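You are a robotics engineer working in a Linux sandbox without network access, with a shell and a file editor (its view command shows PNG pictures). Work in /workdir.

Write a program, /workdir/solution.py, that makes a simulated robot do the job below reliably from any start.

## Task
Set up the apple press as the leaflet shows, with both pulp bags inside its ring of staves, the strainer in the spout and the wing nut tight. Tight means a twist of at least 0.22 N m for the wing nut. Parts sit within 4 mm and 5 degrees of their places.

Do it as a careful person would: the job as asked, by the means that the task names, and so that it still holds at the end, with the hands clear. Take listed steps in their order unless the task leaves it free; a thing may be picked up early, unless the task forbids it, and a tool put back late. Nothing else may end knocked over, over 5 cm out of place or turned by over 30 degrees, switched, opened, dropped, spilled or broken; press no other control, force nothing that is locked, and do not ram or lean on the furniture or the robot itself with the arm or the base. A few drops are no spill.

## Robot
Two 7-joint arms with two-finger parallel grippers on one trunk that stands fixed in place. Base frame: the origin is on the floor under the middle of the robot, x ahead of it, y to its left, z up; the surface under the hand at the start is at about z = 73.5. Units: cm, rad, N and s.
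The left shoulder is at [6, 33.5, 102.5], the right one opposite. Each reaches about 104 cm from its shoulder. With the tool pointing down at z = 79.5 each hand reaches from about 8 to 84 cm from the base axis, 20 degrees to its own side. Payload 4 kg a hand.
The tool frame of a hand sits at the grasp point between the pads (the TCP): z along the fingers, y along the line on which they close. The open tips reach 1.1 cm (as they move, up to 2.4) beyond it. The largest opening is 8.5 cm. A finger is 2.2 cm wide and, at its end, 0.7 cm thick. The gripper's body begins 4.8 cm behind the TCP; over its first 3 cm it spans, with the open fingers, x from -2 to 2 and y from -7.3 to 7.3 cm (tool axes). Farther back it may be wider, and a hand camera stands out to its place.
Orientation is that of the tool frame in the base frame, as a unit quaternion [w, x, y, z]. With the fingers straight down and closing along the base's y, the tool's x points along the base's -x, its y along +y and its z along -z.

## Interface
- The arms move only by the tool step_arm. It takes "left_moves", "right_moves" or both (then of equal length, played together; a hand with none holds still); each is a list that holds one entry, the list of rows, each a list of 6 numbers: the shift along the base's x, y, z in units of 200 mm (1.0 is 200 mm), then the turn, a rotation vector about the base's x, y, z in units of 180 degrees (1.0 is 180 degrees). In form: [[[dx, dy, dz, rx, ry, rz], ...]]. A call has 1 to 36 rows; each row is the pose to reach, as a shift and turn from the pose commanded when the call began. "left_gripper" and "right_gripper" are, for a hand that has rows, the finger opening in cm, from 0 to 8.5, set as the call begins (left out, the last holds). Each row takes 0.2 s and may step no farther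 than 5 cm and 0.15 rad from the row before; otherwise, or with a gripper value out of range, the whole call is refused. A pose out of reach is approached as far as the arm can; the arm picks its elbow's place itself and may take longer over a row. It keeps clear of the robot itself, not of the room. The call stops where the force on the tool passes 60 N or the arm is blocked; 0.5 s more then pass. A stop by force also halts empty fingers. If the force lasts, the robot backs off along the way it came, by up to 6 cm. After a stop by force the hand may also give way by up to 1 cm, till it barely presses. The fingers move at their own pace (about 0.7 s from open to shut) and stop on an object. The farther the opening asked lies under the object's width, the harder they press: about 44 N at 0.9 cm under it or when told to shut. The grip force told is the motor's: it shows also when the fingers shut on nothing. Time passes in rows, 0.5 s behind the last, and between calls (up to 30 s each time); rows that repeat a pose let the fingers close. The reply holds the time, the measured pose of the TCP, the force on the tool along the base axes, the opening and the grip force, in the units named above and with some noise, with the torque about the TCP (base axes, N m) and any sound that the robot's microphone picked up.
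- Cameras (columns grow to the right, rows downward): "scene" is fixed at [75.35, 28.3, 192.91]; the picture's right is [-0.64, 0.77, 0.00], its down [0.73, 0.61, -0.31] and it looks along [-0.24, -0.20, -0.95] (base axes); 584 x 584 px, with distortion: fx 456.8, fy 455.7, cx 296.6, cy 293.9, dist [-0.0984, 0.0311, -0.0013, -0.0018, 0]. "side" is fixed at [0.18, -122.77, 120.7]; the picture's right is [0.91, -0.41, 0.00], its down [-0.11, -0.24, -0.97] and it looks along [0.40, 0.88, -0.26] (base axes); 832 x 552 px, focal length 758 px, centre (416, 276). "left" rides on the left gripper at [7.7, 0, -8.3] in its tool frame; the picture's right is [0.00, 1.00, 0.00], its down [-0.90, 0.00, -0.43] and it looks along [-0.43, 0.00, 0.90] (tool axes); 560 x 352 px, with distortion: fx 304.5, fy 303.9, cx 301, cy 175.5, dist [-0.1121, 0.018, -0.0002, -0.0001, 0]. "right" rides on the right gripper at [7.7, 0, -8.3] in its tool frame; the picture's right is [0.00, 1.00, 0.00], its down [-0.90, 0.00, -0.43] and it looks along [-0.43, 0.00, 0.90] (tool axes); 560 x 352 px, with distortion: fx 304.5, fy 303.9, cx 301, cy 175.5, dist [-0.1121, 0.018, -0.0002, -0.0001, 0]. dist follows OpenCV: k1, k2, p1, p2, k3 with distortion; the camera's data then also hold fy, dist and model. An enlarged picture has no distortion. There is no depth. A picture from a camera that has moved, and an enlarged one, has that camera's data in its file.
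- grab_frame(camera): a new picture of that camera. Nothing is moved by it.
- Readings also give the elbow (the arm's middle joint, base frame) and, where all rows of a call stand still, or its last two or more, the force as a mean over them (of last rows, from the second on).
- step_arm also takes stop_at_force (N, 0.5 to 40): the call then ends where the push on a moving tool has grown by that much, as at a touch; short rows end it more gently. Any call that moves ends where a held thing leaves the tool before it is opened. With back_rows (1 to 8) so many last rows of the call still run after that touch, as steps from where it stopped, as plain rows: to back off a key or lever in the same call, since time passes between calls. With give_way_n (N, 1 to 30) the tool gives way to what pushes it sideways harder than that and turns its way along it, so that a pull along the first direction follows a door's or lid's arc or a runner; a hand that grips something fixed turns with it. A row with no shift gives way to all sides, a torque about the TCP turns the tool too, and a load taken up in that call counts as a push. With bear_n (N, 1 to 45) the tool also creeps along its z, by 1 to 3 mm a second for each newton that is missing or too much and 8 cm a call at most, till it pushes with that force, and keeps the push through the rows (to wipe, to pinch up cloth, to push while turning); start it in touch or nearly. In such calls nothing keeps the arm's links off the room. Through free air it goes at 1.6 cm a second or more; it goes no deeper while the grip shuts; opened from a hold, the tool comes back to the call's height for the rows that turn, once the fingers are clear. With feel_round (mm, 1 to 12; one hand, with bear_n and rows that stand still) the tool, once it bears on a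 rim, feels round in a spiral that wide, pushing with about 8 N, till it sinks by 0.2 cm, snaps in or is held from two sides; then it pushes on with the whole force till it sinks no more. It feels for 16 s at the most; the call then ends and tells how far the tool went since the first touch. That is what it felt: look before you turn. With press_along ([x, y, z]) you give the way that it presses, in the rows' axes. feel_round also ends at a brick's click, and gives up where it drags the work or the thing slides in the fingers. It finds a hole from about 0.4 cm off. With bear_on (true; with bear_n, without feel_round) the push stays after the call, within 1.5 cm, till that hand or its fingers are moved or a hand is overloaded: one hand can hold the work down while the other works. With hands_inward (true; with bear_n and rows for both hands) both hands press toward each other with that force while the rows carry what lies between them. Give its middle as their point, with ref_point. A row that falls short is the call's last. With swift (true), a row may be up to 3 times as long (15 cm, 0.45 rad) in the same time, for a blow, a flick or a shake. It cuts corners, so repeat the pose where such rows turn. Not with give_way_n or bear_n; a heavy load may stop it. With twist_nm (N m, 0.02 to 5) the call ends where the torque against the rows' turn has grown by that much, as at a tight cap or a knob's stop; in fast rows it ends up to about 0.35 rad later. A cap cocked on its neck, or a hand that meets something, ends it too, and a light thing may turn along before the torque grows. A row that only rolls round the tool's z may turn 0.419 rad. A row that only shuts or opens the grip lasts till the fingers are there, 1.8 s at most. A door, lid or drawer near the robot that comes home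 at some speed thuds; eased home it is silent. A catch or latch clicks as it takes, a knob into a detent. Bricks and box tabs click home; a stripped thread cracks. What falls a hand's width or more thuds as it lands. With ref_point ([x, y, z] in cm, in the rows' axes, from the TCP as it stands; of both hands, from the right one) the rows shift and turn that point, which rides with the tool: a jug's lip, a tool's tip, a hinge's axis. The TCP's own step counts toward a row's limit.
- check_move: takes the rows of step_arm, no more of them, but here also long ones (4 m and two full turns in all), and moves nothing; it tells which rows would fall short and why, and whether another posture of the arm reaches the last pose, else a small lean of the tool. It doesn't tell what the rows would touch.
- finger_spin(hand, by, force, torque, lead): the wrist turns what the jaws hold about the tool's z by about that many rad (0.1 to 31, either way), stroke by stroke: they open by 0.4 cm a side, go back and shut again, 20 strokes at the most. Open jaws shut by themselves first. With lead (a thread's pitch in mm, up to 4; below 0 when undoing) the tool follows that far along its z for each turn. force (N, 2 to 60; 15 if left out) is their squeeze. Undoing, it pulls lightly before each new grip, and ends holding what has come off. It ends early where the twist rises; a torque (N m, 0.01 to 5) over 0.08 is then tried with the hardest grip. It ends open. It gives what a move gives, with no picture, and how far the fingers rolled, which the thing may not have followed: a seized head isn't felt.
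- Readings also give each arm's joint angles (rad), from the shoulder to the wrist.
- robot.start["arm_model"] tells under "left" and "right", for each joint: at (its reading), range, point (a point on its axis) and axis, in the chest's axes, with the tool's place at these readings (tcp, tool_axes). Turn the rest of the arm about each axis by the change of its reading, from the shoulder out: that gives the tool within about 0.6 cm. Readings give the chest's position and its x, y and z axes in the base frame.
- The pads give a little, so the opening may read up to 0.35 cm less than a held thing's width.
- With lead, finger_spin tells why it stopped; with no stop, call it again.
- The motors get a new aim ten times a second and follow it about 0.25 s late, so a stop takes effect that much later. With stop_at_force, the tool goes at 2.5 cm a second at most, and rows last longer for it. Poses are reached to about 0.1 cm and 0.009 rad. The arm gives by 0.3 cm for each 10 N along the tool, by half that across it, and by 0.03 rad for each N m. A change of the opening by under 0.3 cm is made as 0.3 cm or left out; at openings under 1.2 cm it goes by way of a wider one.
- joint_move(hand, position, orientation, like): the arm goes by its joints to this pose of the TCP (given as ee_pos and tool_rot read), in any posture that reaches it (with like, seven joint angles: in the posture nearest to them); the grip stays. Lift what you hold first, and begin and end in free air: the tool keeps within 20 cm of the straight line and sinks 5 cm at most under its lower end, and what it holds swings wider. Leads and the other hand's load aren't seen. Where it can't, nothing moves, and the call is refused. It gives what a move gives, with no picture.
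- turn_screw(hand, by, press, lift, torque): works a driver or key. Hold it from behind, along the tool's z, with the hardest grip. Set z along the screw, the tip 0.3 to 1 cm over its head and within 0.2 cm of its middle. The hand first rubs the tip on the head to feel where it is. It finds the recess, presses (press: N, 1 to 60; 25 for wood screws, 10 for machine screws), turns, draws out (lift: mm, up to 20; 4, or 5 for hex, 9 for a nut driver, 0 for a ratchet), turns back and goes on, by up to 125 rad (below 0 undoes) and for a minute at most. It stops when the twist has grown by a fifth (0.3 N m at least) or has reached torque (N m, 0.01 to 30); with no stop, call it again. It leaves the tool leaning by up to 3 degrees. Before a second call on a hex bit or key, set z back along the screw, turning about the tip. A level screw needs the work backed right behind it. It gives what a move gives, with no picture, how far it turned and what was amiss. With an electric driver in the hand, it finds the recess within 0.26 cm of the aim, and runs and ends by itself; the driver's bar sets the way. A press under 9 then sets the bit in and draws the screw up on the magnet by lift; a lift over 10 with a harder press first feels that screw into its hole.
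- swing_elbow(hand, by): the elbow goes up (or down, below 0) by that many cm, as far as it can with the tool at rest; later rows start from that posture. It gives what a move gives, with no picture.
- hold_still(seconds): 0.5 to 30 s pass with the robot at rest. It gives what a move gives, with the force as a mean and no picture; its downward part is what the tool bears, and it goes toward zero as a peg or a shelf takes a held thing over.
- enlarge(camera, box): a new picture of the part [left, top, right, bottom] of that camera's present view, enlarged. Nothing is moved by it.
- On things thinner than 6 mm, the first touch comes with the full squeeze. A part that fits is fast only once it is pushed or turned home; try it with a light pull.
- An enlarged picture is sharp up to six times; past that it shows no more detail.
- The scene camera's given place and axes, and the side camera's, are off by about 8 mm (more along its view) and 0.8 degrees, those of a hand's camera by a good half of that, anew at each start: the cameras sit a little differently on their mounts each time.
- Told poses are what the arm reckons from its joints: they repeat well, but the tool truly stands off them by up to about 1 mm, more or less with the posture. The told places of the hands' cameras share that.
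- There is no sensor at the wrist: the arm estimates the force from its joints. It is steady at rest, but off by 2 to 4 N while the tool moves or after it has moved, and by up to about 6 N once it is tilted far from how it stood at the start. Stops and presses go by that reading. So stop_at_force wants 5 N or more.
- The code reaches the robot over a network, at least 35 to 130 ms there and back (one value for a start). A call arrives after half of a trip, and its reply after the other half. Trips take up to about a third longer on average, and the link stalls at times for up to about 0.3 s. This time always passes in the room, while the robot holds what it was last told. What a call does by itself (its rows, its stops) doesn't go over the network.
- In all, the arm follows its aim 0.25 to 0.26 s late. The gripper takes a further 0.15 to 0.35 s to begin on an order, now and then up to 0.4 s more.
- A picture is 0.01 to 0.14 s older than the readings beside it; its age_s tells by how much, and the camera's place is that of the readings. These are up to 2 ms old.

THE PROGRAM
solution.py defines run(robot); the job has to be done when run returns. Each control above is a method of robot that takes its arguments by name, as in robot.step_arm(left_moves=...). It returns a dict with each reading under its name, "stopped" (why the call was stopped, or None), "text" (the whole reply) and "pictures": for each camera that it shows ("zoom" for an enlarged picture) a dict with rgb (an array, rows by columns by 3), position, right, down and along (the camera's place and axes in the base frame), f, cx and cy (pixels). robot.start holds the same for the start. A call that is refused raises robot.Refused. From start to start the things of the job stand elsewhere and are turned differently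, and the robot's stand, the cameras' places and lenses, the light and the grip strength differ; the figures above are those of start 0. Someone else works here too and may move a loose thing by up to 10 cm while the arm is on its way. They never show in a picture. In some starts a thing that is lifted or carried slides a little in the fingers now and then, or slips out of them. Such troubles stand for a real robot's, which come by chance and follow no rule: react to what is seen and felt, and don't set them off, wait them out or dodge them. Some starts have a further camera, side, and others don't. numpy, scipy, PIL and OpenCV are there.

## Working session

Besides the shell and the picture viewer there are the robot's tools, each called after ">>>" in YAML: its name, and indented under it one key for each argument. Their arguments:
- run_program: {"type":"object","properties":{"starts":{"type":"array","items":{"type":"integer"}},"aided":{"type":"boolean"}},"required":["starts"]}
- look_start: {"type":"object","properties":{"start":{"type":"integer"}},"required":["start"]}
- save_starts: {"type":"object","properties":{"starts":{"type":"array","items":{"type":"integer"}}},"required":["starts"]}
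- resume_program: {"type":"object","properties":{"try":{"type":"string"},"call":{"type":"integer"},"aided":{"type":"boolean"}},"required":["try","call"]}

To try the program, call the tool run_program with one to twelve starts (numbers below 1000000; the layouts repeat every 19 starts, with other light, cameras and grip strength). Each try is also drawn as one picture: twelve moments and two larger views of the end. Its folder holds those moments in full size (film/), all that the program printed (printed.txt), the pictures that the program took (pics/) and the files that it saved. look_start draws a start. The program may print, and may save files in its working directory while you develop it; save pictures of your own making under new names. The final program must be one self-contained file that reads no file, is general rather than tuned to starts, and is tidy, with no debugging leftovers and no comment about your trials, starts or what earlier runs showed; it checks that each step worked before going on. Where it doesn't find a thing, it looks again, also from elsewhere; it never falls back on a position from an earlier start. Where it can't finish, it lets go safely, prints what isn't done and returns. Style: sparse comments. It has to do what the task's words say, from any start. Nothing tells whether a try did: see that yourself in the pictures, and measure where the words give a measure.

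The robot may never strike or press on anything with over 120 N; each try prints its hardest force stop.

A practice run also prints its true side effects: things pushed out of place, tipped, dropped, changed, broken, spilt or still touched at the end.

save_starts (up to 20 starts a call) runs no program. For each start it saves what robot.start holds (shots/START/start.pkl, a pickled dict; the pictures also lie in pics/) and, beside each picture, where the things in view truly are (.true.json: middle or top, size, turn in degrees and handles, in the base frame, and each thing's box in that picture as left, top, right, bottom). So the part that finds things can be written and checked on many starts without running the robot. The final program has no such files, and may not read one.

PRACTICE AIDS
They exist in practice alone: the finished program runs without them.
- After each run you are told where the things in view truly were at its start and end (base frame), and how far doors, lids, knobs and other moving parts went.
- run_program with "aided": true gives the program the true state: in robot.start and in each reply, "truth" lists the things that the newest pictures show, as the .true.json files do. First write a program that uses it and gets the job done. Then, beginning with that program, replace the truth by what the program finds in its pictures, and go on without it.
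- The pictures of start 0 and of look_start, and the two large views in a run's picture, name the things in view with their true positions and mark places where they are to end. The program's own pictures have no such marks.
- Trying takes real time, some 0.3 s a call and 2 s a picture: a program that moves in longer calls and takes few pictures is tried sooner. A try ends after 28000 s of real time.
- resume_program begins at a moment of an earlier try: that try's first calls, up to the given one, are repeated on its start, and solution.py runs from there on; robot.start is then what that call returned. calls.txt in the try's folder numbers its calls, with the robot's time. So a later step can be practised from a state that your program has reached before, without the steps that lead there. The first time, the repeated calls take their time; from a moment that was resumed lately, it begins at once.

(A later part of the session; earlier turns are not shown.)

```bash
cd /workdir; ls; ls src w runs | head -150; wc -l src/*; cat build.sh
```

```text
build.sh
pics
runs
shots
solution.py
src
src_v1
src_v2
src_v3
src_v4
src_v5
start0
w
runs:
002_start0
003_start0
004_start0
005_start0
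006_start19
006_start20
006_start21
006_start22
006_start24
006_start25
006_start26
006_start28
006_start30
006_start32
006_start34
006_start35
007_start0
008_start0
009_start0
010_start0
011_start0
012_start0
013_start0
014_start0
015_start0
016_start0
017_start0
018_start0
018_start20
018_start21
018_start22
018_start23
018_start24
018_start25
018_start26
018_start27
018_start28
018_start29
018_start30
019_start38
019_start39
019_start40
019_start41
019_start42
019_start43
019_start44
019_start45
019_start46
019_start47
019_start48
019_start49
020_start20
020_start42
021_start20
021_start22
021_start25
021_start42
022_start50
022_start51
022_start52
022_start53
022_start54
022_start55
022_start56
022_start57
022_start58
022_start59
023_start60
023_start61
023_start62
023_start63
023_start64
023_start65
023_start66
023_start67
023_start68
023_start69
024_start64
025_start64
026_start70
026_start71
026_start72
026_start73
026_start74
026_start75
026_start76
026_start77
026_start78
026_start79
027_start78
028_start77
029_start70
030_start71
031_start74
032_start72
033_start80
033_start81
033_start82
033_start83
033_start84
033_start85
033_start86
033_start87
033_start88
033_start89
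034_start90
034_start91
034_start92
034_start93
034_start94
034_start95
034_start96
034_start97
034_start98
034_start99

src:
00_head.py
10_arm.py
20_parts.py
30_vision.py
35_hunt.py
40_motion.py
45_grasps.py
50_scene.py
60_job.py

w:
a1.png
a2.png
b.png
b.py
b2.py
b3.py
base0.py
base1.py
blob.py
blobs.py
bp.py
brief.sh
brief2.sh
cal.pkl
cal0.pkl
d1.py
dbg.py
drops.py
drv.py
e1.py
e10.py
  142 src/00_head.py
  170 src/10_arm.py
  266 src/20_parts.py
  295 src/30_vision.py
  127 src/35_hunt.py
  113 src/40_motion.py
  140 src/45_grasps.py
  186 src/50_scene.py
  428 src/60_job.py
 1867 total
#!/bin/bash
# build.sh            -> final solution;  build.sh w/x.py -> debug build with that driver
cd /workdir
if [ -z "$1" ]; then cat src/*.py > solution.py; else cat src/*.py w/dbg.py "$1" > solution.py; fi
python -c "import ast;ast.parse(open('/workdir/solution.py').read())"
```

```bash
cd /workdir; cat src/00_head.py src/10_arm.py src/20_parts.py
```

```text
"""Sets up the apple press: strainer, bags, staves, hoop, plate, block, washer, wing nut."""
import collections
import contextlib
import copy
import functools
import itertools

import cv2
import numpy as np
from scipy.spatial import ConvexHull
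from scipy.spatial.transform import Rotation

PI = np.pi
rad = np.radians
inv = np.linalg.inv
UP = np.array([0.0, 0.0, 1.0])
TABLE = 73.5


class Trouble(Exception):
    """A step did not work out; the job may try it again."""


class Hopeless(Exception):
    """The job cannot be finished."""


class Astray(Trouble):
    """A thing is not where it was taken to be."""

    def __init__(self, thing, how):
        super().__init__("the %s %s" % (thing.shape.name, how))
        self.thing = thing


# ---------------------------------------------------------------- geometry (cm, rad; poses are 4 x 4)

def rot_z(a):
    c, s = np.cos(a), np.sin(a)
    return np.array([[c, -s, 0], [s, c, 0], [0, 0, 1.0]])


def rot_y(a):
    c, s = np.cos(a), np.sin(a)
    return np.array([[c, 0, s], [0, 1.0, 0], [-s, 0, c]])


def rot_v(v):
    return cv2.Rodrigues(np.array(v, float))[0]


def log_r(R):
    return Rotation.from_matrix(R).as_rotvec()


def wrap(a, period=2 * PI):
    return (a + period / 2) % period - period / 2


def norm(v):
    return float(np.linalg.norm(v))


def unit(v):
    return v / norm(v)


def pose(p=(0, 0, 0), R=np.eye(3)):
    T = np.eye(4)
    T[:3, :3], T[:3, 3] = R, p
    return T


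def flat(x=0.0, y=0.0, z=0.0, yaw=0.0):
    return pose((x, y, z), rot_z(yaw))


def pos(T):
    return T[:3, 3]


def yaw_of(T):
    return np.arctan2(T[1, 0], T[0, 0])


def tilt_of(T):
    return np.arccos(np.clip(T[2, 2], -1, 1))


def apply(T, points):
    return np.asarray(points, float) @ T[:3, :3].T + T[:3, 3]


def shifted(T, shift):
    return pose(pos(T) + shift, T[:3, :3])


def raised(T, height):
    return shifted(T, height * UP)


def turned(T, turn, point):
    """T turned by a rotation vector about a point."""
    R = rot_v(turn)
    return pose(point + R @ (pos(T) - point), R @ T[:3, :3])


def twisted(T, twist, point):
    return shifted(turned(T, twist[3:], point), twist[:3])


def difference(A, B):
    """Shift and rotation vector that lead from A to B."""
    return pos(B) - pos(A), log_r(B[:3, :3] @ A[:3, :3].T)


def blend(A, B, t):
    shift, turn = difference(A, B)
    return pose(pos(A) + t * shift, rot_v(t * turn) @ A[:3, :3])


def between(stations, step, turn_step):
    """Poses in short steps from the first station through the others."""
    poses = []
    for A, B in zip(stations, stations[1:]):
        shift, turn = difference(A, B)
        n = int(max(norm(shift) / step, norm(turn) / turn_step)) + 1
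        poses += [blend(A, B, k / n) for k in range(1, n + 1)]
    return poses


def lattice(*axes):
    return np.array(list(itertools.product(*axes)))


def grid(centre, half, step):
    return lattice(*[c + np.arange(-h, h + 1e-6, step) for c, h in zip(centre[:2], np.broadcast_to(half, 2))])


def hand_rot(yaw, pitch=0.0):
    """Fingers down, camera behind the heading yaw; pitch swings the fingers under the camera."""
    return rot_z(yaw) @ rot_y(pitch) @ np.diag([-1.0, 1.0, -1.0])


# ---------------------------------------------------------------- arms

CAMERA_PITCH = np.arcsin(0.43)
MOUNT = pose((7.7, 0.0, -8.3), rot_y(-CAMERA_PITCH) @ rot_z(PI / 2))
WIDE = 8.5


def reach(gap):
    """How far the finger tips stand beyond the TCP at this opening."""
    return 2.42 - 5.7 * (1 - np.sqrt(1 - ((gap / 2 - 0.6) / 5.7) ** 2))


def floats(values):
    return [float(v) for v in values]


class Arm:
    def __init__(self, robot, side):
        self.robot, self.side = robot, side
        self.sign = 1.0 if side == "left" else -1.0
        self.mirror = np.diag([1.0, self.sign, 1.0])
        model = robot.start["arm_model"][side]
        points = np.array(model["point"])
        self.shoulder = points[1] + robot.start["chest position"]
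        self.upper, self.fore = norm(points[3] - points[1]), norm(points[5] - points[3])
        self.hand = norm(points[5] - model["tcp"])
        self.low, self.high = np.array(model["range"]).T
        self.lens = robot.start["pictures"][side]
        self.cam_error, self.calibrated = np.eye(4), False
        self.held, self.held_gap = None, 0.0
        self.read(robot.start)

    def read(self, reply, aim=None):
        s = self.side
        w, x, y, z = reply[s + "_tool_rot"]
        self.T = pose(reply[s + "_ee_pos"], Rotation.from_quat([x, y, z, w]).as_matrix())
        self.q = np.array(reply[s + "_joint angles"], float)
        self.torque = np.array(reply[s + "_torque"], float)
        self.gap = float(np.clip(reply[s + "_finger_gap"], 0, WIDE))
        self.stopped = reply["stopped"]
        self.aim = aim if aim is not None and not self.stopped and norm(pos(aim) - pos(self.T)) < 0.3 else self.T
        if self.held and self.gap < self.held_gap - min(0.8, 0.6 * self.held_gap):
            raise Astray(self.let_go(), "slipped out of the fingers")

    @property
    def body(self):
        return Thing(hand_shape(round(self.gap, 1)), self.T)

    def let_go(self):
        thing, self.held = self.held, None
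        thing.put(thing.T)
        return thing

    def expect(self, T):
        if norm(pos(T) - pos(self.T)) > 1.5:
            raise Trouble("the %s arm was held up" % self.side)

    def forward(self, q):
        R = rot_z(-q[0]) @ rot_y(q[1])
        p = self.upper * R[:, 2]
        R = R @ rot_z(q[2]) @ rot_y(q[3])
        p = p + self.fore * R[:, 2]
        R = R @ rot_z(q[4]) @ rot_y(q[5]) @ rot_z(q[6] + PI)
        M = self.mirror
        return pose(self.shoulder + M @ (p + self.hand * R[:, 2]), M @ R @ M)

    def solve(self, T):
        """Joint angles with the elbow up and a cost that grows near the limits, or (None, inf)."""
        M, R = self.mirror, T[:3, :3]
        w = M @ (pos(T) - self.hand * R[:, 2] - self.shoulder)
        d, a, b = norm(w), self.upper, self.fore
        if not 26.0 < d < a + b - 0.5:
            return None, np.inf
        u = w / d
        up = unit(UP - u[2] * u)
        aside = np.cross(up, u)
        along = (a * a - b * b + d * d) / (2 * d)
        best = None, np.inf
        for swivel in (0.3, 0.0, 0.6, -0.3, 0.9):
            e = along * u + np.sqrt(a * a - along ** 2) * (np.cos(swivel) * up + np.sin(swivel) * aside)
            q1, q2 = -np.arctan2(e[1], e[0]), np.arccos(e[2] / a)
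            F = rot_z(-q1) @ rot_y(q2)
            f = F.T @ (w - e) / b
            q3, q4 = np.arctan2(f[1], f[0]), np.arccos(min(f[2], 1))
            W = (F @ rot_z(q3) @ rot_y(q4)).T @ M @ R @ M
            q5, q6 = np.arctan2(W[1, 2], W[0, 2]), np.arccos(min(W[2, 2], 1))
            q = np.array([q1, q2, q3, q4, q5, q6, wrap(np.arctan2(W[2, 1], -W[2, 0]) - PI)])
            room = np.minimum(q - self.low, self.high - q)
            if room.min() < 0.1:
                continue
            tight = np.maximum(0, 1 - np.append(room, (q2, q6, 0.8 * (q4 - 0.15))) / 0.45)
            cost = 3 * (tight ** 2).sum() + 0.5 * (swivel - 0.3) ** 2 + 0.3 * max(0, abs(q5) - 1.2) ** 2
            if cost < best[1]:
                best = q, cost
            if cost < 0.05:
                break
        return best

    def arc(self, A, q0, B, q1):
        """The poses that the hand passes when the joints turn evenly."""
        errors = pos(A) - pos(self.forward(q0)), pos(B) - pos(self.forward(q1))
        for t in np.linspace(0, 1, int(abs(q1 - q0).max() / 0.09 + norm(pos(B) - pos(A)) / 5) + 2):
            yield shifted(self.forward(q0 + t * (q1 - q0)), (1 - t) * errors[0] + t * errors[1])

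    def swing(self, goal, q):
        """Follows the arc in legs so nearly straight that the robot does not pick another way."""
        poses = list(self.arc(self.T, self.q, goal, q))[:-1] + [goal]
        joints, points = np.linspace(self.q, q, len(poses)), np.array([pos(T) for T in poses])
        bulge = np.linalg.norm((points - np.linspace(points[0], points[-1], len(poses))) * [1, 1, 2.5], axis=1).max()
        legs = np.array_split(np.arange(1, len(poses)), int(np.sqrt(bulge / 11)) + 1)
        while legs:
            leg = legs.pop(0)
            T = poses[leg[-1]]
            x, y, z, w = Rotation.from_matrix(T[:3, :3]).as_quat()
            try:
                self.read(self.robot.joint_move(hand=self.side, position=floats(pos(T)), orientation=floats((w, x, y, z)),
                                                like=floats(joints[leg[-1]])), T)
            except self.robot.Refused:
                if len(leg) > 4:
                    legs[:0] = np.array_split(leg, 2)
                    continue
                self.move(*[poses[i] for i in leg], step=4)
            self.expect(T)

    def play(self, poses, grip=None, **options):
        """One call through these TCP poses."""
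        steps = [difference(self.aim, T) for T in poses]
        options[self.side + "_moves"] = [[floats(np.r_[shift / 20, turn / PI]) for shift, turn in steps]]
        if grip is not None:
            options[self.side + "_gripper"] = float(np.clip(grip, 0, WIDE))
        self.read(self.robot.step_arm(**options), poses[-1])

    def move(self, *stations, step=2.5, **options):
        """Straight lines through these poses."""
        poses = between([self.aim, *stations], step, 0.1)
        while poses:
            self.play(poses[:35] + poses[:35][-1:], **options)
            poses = [] if self.stopped else poses[35:]

    def settle(self, T, tolerance=0.06):
        for _ in range(3):
            shift, turn = difference(self.T, T)
            if norm(shift * [1, 1, 0.5]) < tolerance and norm(turn) < 0.007:
                return
            self.aim = blend(self.aim, self.T, 0.4)
            self.move(T)

    def jaws(self, opening):
        if abs(opening - self.gap) > 0.2:
            self.play([self.aim] * 2, grip=opening)

    def loosen(self, opening):
        """Opens the jaws this wide, and at any rate wider than the pads give."""
        self.jaws(max(opening, self.gap + 0.4))

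    def view(self, points=None):
        """A picture of the hand's camera, enlarged round the given points."""
        if points is None:
            picture = self.robot.grab_frame(camera=self.side)["pictures"][self.side]
        else:
            size = np.array(self.lens["rgb"].shape[1::-1], float)
            q = apply(inv(self.T @ MOUNT @ self.cam_error), points)
            uv = np.clip(q[:, :2] / np.maximum(q[:, 2:], 1) * self.lens["f"] + [self.lens["cx"], self.lens["cy"]], 0, size)
            half = size / 2 * np.clip(((np.ptp(uv, axis=0) + 8) / size).max(), 0.2, 1)
            middle = np.clip((uv.min(0) + uv.max(0)) / 2, half, size - half)
            picture = self.robot.enlarge(camera=self.side, box=floats(np.r_[middle - half, middle + half]))["pictures"]["zoom"]
        return View(picture, pos(self.T), self.gap, self.cam_error, 0.15 if self.calibrated else 0.6)


# ---------------------------------------------------------------- shapes of the parts

def disc(r, n=48):
    a = np.arange(n) * 2 * PI / n
    return r * np.c_[np.cos(a), np.sin(a)]


def oblong(hx, hy, x=0.0, y=0.0):
    return np.array([[-hx, -hy], [hx, -hy], [hx, hy], [-hx, hy]]) + [x, y]


def stack(*layers):
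    """Corners of a convex solid from (outline, height) layers."""
    return np.vstack([np.c_[xy, np.full(len(xy), z)] for xy, z in layers])


def prism(xy, z0, z1):
    return stack((xy, z0), (xy, z1))


def drum(r, z0, z1, bevel):
    return stack((disc(r - bevel), z0), (disc(r), z0 + bevel), (disc(r), z1 - bevel), (disc(r - bevel), z1))


def bar(hx, hy, height, bevel):
    end, side = oblong(hx - bevel, hy - bevel), oblong(hx, hy)
    return stack((end, 0), (side, bevel), (side, height - bevel), (end, height))


def along(points, spacing, closed=True, measure=None):
    """Evenly spaced points on a polyline, with its direction there."""
    points = np.asarray(points, float)
    measure = points if measure is None else measure
    if closed:
        points, measure = np.vstack([points, points[:1]]), np.vstack([measure, measure[:1]])
    s = np.r_[0, np.cumsum(np.linalg.norm(np.diff(measure, axis=0), axis=1))]
    n = int(np.clip(s[-1] / spacing, 2, 400))
    at = (np.arange(n) + 0.5) * s[-1] / n
    i = np.searchsorted(s, at) - 1
    d = points[i + 1] - points[i]
    return points[i] + d * ((at - s[i]) / (s[i + 1] - s[i]))[:, None], d / np.linalg.norm(d, axis=1)[:, None]


def crease(xy, z, spacing, shade=0, closed=True):
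    """An edge seen from above: point, direction and shade (1: brighter on its left, -1: darker)."""
    P, D = along(np.c_[xy, np.full(len(xy), z)], spacing, closed)
    return np.c_[P, D, np.full(len(P), shade)]


def border(xy, z0, z1, spacing, closed=True):
    """An upright wall round the left of a polyline: point, outward normal, foot and top."""
    P, D = along(xy, spacing, closed)
    return np.c_[P, D[:, 1], -D[:, 0], np.tile([z0, z1], (len(P), 1))]


def turn_creases(E, a):
    return np.c_[E[:, :3] @ rot_z(a).T, E[:, 3:6] @ rot_z(a).T, E[:, 6]]


def box(hx, hy, z0, z1, x=0.0, y=0.0):
    return [0, x, y, hx, hy, z0, z1]


def ring(r0, r1, z0, z1, x=0.0, y=0.0):
    return [1, x, y, r0 or -r1, r1, z0, z1]


def skin(block):
    kind, x, y, a, b, z0, z1 = block
    xy = disc(b, 4 * int(np.clip(1.5 * b, 2, 12))) if kind else np.vstack([oblong(a, b), along(oblong(a, b), 1.5)[0]])
    return stack(*[(xy + [x, y], z) for z in np.linspace(z0, z1, int((z1 - z0) / 2) + 2)])


def spins(period):
    return [flat(yaw=a) for a in np.arange(0, 2 * PI - 0.01, period or rad(15))]


class Posture:
    """How a thing rests on the table: the borders and some inner points that show from above."""

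    def __init__(self, borders, core=(), yaws=(0, 360), local=np.eye(4)):
        self.borders, self.core, self.local = np.vstack(borders), np.array(core, float), local
        self.yaws = rad(np.arange(*yaws, 10))


class Shape:
    """bulk is the room taken; solids (by their outlines) and creases on top and under it give the edges to fit."""

    def __init__(self, name, bulk, solids=(), creases=(), posture=None, colour="warm", period=2 * PI, reversible=False, under=()):
        self.name, self.solids, self.posture, self.colour = name, list(solids), posture, colour
        self.period, self.reversible = period, reversible
        self.bulk = np.array(bulk, float)
        self.creases, self.under = [np.vstack([np.zeros((0, 7)), *edges]) for edges in (creases, under)]
        self.cloud = np.vstack([skin(b) for b in self.bulk])
        self.low, self.high = self.cloud.min(0), self.cloud.max(0)
        self.middle = (self.low + self.high) / 2
        self.radius = np.linalg.norm(self.cloud - self.middle, axis=1).max()
        self.flip = pose(self.high[2] * UP, np.diag([1.0, -1.0, -1.0]))

    def distance(self, P):
        """Signed distance of points in the shape's frame from its bulk."""
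        kind, x, y, a, b, z0, z1 = self.bulk.T
        x, y, z = P[..., :1] - x, P[..., 1:2] - y, P[..., 2:]
        r = np.hypot(x, y)
        d = np.array([np.where(kind, a - r, abs(x) - a), np.where(kind, r - b, abs(y) - b), np.maximum(z0 - z, z - z1)])
        return (np.sqrt((np.maximum(d, 0) ** 2).sum(0)) + np.minimum(d.max(0), 0)).min(-1)

    def likes(self, T):
        """The poses in which the shape looks the same as at T."""
        return [P @ S for P in (T, T @ self.flip)[:1 + self.reversible] for S in spins(self.period)]

    def head_up(self, T):
        return T @ self.flip if self.reversible and T[2, 2] < 0 else T

    def foot(self, T):
        """The height of the lowest point over the table."""
        return apply(T, self.cloud)[:, 2].min() - TABLE


class Thing:
    """A shape at a pose; it moves along with its holder, in which it may fill a place."""

    def __init__(self, shape, local, holder=None, place=None):
        self.shape, self.local, self.holder, self.place = shape, local, holder, place

    @property
    def T(self):
        return self.holder.T @ self.local if self.holder else self.local

    @property
    def middle(self):
        return apply(self.T, self.shape.middle)

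    def put(self, T, holder=None, place=None):
        self.local, self.holder, self.place = inv(holder.T) @ T if holder else T, holder, place

    def move(self, T):
        self.put(T, self.holder, self.place)

    def surround(self, margin):
        return np.vstack([apply(self.T, self.shape.cloud) + [x, y, 0] for x, y in disc(margin, 4)])


def clearance(shape, T, things, enough):
    """The least distance between a shape and these things, if that is less than enough."""
    least = enough
    for thing in things:
        other, M = thing.shape, inv(T) @ thing.T
        if least < -1 or shape.distance(apply(M, other.middle)) > other.radius + least:
            continue
        for A, B, N in ((shape, other, M), (other, shape, inv(M))):
            P = apply(N, B.cloud)
            P = P[(abs(P - A.middle) < A.high - A.middle + least).all(1)]
            if len(P):
                least = min(least, A.distance(P).min())
    return least


@functools.lru_cache(None)
def hand_shape(gap):
    """Fingers, knuckles, body, wrist and camera in the tool frame."""
    tip, g = reach(gap), gap / 2
    parts = [(1.1, g, g + 0.7, tip - 0.65, tip), (1.1, g, g + 1.33, tip - 4, tip - 0.65),
             (1.3, g, g + 3.1, tip - 5, tip - 4), (1.4, min(g, 1.2), g + 3.7, tip - 5.8, tip - 5),
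             (1.4, min(g, 1.2), g + 4.3, -4.8, tip - 5.8)]
    fingers = [box(hx, (y1 - y0) / 2, z0, z1, 0, side * (y0 + y1) / 2) for hx, y0, y1, z0, z1 in parts for side in (1, -1)]
    return Shape("hand", fingers + [box(2.0, 5.8 + gap / 5.7, -7.8, -4.8), ring(0, 4.4, -25, -7.8), ring(0, 10, -37, -25),
                                    box(0.9, 1.8, -12, -7.8, -4.6), box(3.5, 1.8, -13.5, -7.4, 6.8), box(2.2, 4.8, -16.3, -13.5, 5.6)])


FLOOR, SOCKET_TOP, SPINDLE_TOP, RING_R, SLOT_X, BAG_X = 5.0, 7.2, 19.7, 6.0, 12.0, 2.8
SOCKET_ANGLES = rad(15 + 30 * np.arange(12))


def pan_creases():
    socket = np.vstack([crease(oblong(0.886, 1.385, RING_R), SOCKET_TOP, 0.55, 1),
                        crease(oblong(0.722, 1.221, RING_R), SOCKET_TOP, 0.55, -1)])
    out = [turn_creases(socket, a) for a in SOCKET_ANGLES]
    return out + [crease(disc(10.6, 180)[6:-5], 6.88, 0.6, 0, False), crease(disc(10.09, 180)[6:-5], 6.88, 0.6, -1, False)]


def spout_creases():
    out = []
    for s in (1, -1):
        out.append(crease([(10.7, 1.73 * s), (13.4, 1.73 * s)], 6.84, 0.25, 0, False))
        out += [crease([(x, 0.93 * s), (x, 1.33 * s)], 6.88, 0.1, -shade * s, False)
                for x, shade in ((11.5, 1), (11.7, -1), (12.3, 1), (12.5, -1))]
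    return out


def bag_outline(r, x):
    a = np.linspace(-1, 1, 25) * np.arccos(x / r)
    return r * np.c_[np.cos(a), np.sin(a)] - [BAG_X, 0]


def leaflet_border():
    rise = np.arange(1.0, 12, 1.5)
    sides = [np.c_[0.6 * rise, 21 * s + 0 * rise, 0 * rise, s + 0 * rise, rise, rise] for s in (1, -1)]
    return sides + [border([(0, 21), (0, -21)], 0.2, 0.2, 1.5, False)]


WING = np.array([(1.3, 0.47), (3.7, 1.13), (3.95, 1.39), (3.95, 2.77), (3.76, 3.12), (3.36, 3.3), (2.42, 3.3), (1.3, 2.07)])
LUG = np.array([(7.3, -0.68), (8.64, -0.68), (8.64, 0.68), (7.3, 0.68)])
BAG_LAYERS = [(4.35, 1.07, 0), (4.78, 0.77, 0.88), (4.88, 0.8, 2.2)]
RACK_HOLES = list(itertools.product((-5.4, 0, 5.4), (-2.6, 2.6)))
LYING = rot_v((-PI / 2, 0, 0))
ROUND, HALF_TURN, FACING = (0, 1), (0, 180), (-40, 41)

PAN = Shape("pan", [ring(0, 10.4, 4.3, FLOOR), ring(10.1, 10.6, FLOOR, 6.9), ring(5.1, 7.0, FLOOR, SOCKET_TOP),
                    box(1.7, 1.73, 4.5, 6.85, SLOT_X), ring(0, 0.6, FLOOR, SPINDLE_TOP), box(5.0, 0.6, FLOOR, 5.7)]
            + [ring(0, 1.3, 0, 4.3, x, y) for x, y in disc(-10, 3)], [], pan_creases() + spout_creases(),
            Posture([border(disc(10.5)[2:-1], 4.8, 6.9, 2.2, False),
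                     border([(11.2, -1.73), (13.6, -1.73), (13.6, 1.73), (11.2, 1.73)], 4.8, 6.9, 0.8, False)], disc(9.8, 5), ROUND),
            "red")
SPOUT = Shape("spout", PAN.bulk[3:4], [], spout_creases())
SPINDLE = Shape("spindle", [ring(0, 0.6, 17, SPINDLE_TOP)], [drum(0.6, 17, SPINDLE_TOP, 0.09)],
                [crease(disc(0.51), SPINDLE_TOP, 0.08)], period=0)
RACK = Shape("rack", [box(7.8, 5.0, 0, 2.4)], [prism(oblong(7.8, 5.0), 0, 2.4)],
             [crease(oblong(1.18, 0.68, x, y), 2.4, 0.35, -1) for x, y in RACK_HOLES],
             Posture([border(oblong(7.8, 5.0), 0, 2.4, 1.2)], disc(3, 5), HALF_TURN), period=PI)
TRAY = Shape("tray", [box(5.0, 2.25, 0, 1.55)], [prism(oblong(5.0, 2.25), 0, 1.55)], [crease(oblong(1.37, 0.2, 2.5), 1.55, 0.15, -1)],
             Posture([border(oblong(5.0, 2.2), 0, 1.55, 0.8)], [(0, 1.2), (0, -1.2)], HALF_TURN), period=PI)
JUG = Shape("jug", [ring(0, 7.5, 0, 28)], [], [], Posture([border(disc(5.6), 0, 12, 1.2)], disc(3, 5), ROUND), period=0)
LEAFLET = Shape("leaflet", [box(9 - 1.2 * k, 21.5, 0, 4 * k + 3, 8.5 + 1.2 * k) for k in range(7)], [], [],
                Posture(leaflet_border(), [(1, y) for y in (-20, -7, 7, 20)], FACING), "paper")
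STRAINER = Shape("strainer", [box(1.3, 0.15, 0, 3.8)], [bar(1.3, 0.155, 3.8, 0.045)], [crease(oblong(1.255, 0.11), 3.8, 0.08)],
                 period=PI)
BAG = Shape("pulp bag", [box(0.9, 4.5, 0.7, 5.3, -1.1), box(0.75, 4.0, 0, 6, -1.0), box(1.6, 3.2, 0.7, 5.3, -0.4),
                         box(1.5, 2.2, 0, 6, -0.2), box(2.0, 1.8, 0.7, 5.3)],
            [stack(*[(bag_outline(r, x), h) for r, x, z in BAG_LAYERS for h in (z, 6 - z)])], [],
            Posture([border(bag_outline(4.75, 0.85), 0.5, 5.4, 0.7)], [(0, 0), (-0.8, 2), (-0.8, -2)]), reversible=True)
STAVE = Shape("stave", [box(1.1, 0.6, 0, 11)], [bar(1.1, 0.6, 11, 0.2)], [crease(oblong(0.9, 0.4), 11, 0.12)],
              period=PI, reversible=True)
LUGS = Shape("lugs", [box(0.8, 0.7, 0, 2.0, s * 7.85) for s in (1, -1)], [], [crease(s * LUG, 1.85, 0.1, 0, False) for s in (1, -1)])
HOOP = Shape("hoop", [ring(5.9, 7.15, 0, 1.9), *LUGS.bulk], [prism(s * LUG, 0.1, 1.93) for s in (1, -1)],
             [crease(disc(7.08, 120), 1.86, 0.4), crease(disc(5.89, 120), 1.86, 0.4)],
             Posture([border(disc(7.15), 0, 1.9, 2.0), border(disc(5.9)[::-1], 1.9, 0.3, 2.0)], (), ROUND), "dark", PI,
             under=[crease(disc(7.08, 120), 0.04, 0.4), crease(disc(5.89, 120), 1.7, 0.4)])
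PLATE = Shape("plate", [ring(0, 4.9, 0, 1.4), ring(0, 1.6, 0, 3.4)], [drum(4.9, 0, 1.4, 0.2), drum(1.6, 1.3, 3.4, 0.05)],
              [crease(disc(0.655), 3.4, 0.12, -1)], Posture([border(disc(4.9), 0, 1.3, 1.0)], disc(3, 5), ROUND), period=0)
BLOCK = Shape("block", [ring(0, 2.4, 0, 3.6)], [drum(2.4, 0, 3.6, 0.2)], [],
              Posture([border(disc(2.4), 0.1, 3.5, 0.6)], disc(1.6, 5), ROUND), period=0, reversible=True)
WASHER = Shape("washer", [ring(0, 1.6, 0, 0.4)], [drum(1.61, 0, 0.4, 0.05)],
               [crease(disc(0.735), 0.4, 0.08), crease(disc(1.56), 0.4, 0.15)], period=0, reversible=True)
NUT = Shape("wing nut", [ring(0, 1.39, 0, 2.13), box(3.98, 0.35, 0.8, 2.13), *[box(1.15, 0.35, 2, 3.3, x) for x in (-2.83, 2.83)]],
            [drum(1.39, 0, 2.13, 0.11)] + [np.array([(s * x, y, z) for x, z in WING for y in (-0.35, 0.35)]) for s in (1, -1)],
            [crease(disc(0.8), 2.13, 0.15)],
            Posture([border(np.vstack([[(1.3, 0)], WING, WING[::-1] * [-1, 1], [(-1.3, 0)]]) - [0, 1.5], 1.2, 1.7, 0.55)],
                    [(0, -0.5), (2.8, 0.6), (-2.8, 0.6)], local=pose((0, -1.5, 1.4), LYING)), "red", PI)

# A place's depth is the way from first touch to home; a part may be let go at the heights in slack.
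Place = collections.namedtuple("Place", "shape local depth push landmark slack", defaults=(13, None, (0,)))
ANYWHERE, ALOFT = Place(None, None, 1.4, 7), Place(None, None, 0)
PLACES = {
    PAN: [Place(STRAINER, flat(SLOT_X, 0, FLOOR, PI / 2), 1.9, 10, PAN, (0, 0.8)),
          *[Place(BAG, flat(0, s * (BAG_X + 0.05), FLOOR, s * PI / 2), 2.2, 13, PAN) for s in (1, -1)],
          *[Place(STAVE, flat(yaw=a) @ flat(RING_R, 0, FLOOR, PI / 2), 2.2, 13, PAN) for a in SOCKET_ANGLES],
          Place(HOOP, flat(z=14.4, yaw=PI / 2), 1.6),
          Place(PLATE, flat(z=11.0), 8.7),
          Place(BLOCK, flat(z=14.4), 5.3),
          Place(WASHER, flat(z=18.0), 1.7, 8, SPINDLE, (0.45,)),
          Place(NUT, flat(z=19.38), 0.5, 7, SPINDLE)],
    RACK: [Place(STAVE, flat(x, y, 0.6), 1.8, 10, RACK) for x, y in RACK_HOLES],
    TRAY: [Place(STRAINER, flat(2.5, 0, 0.4), 1.15, 8, TRAY), Place(WASHER, flat(-2.5, 0, 2.4), 0.8, 8, TRAY)],
}
```

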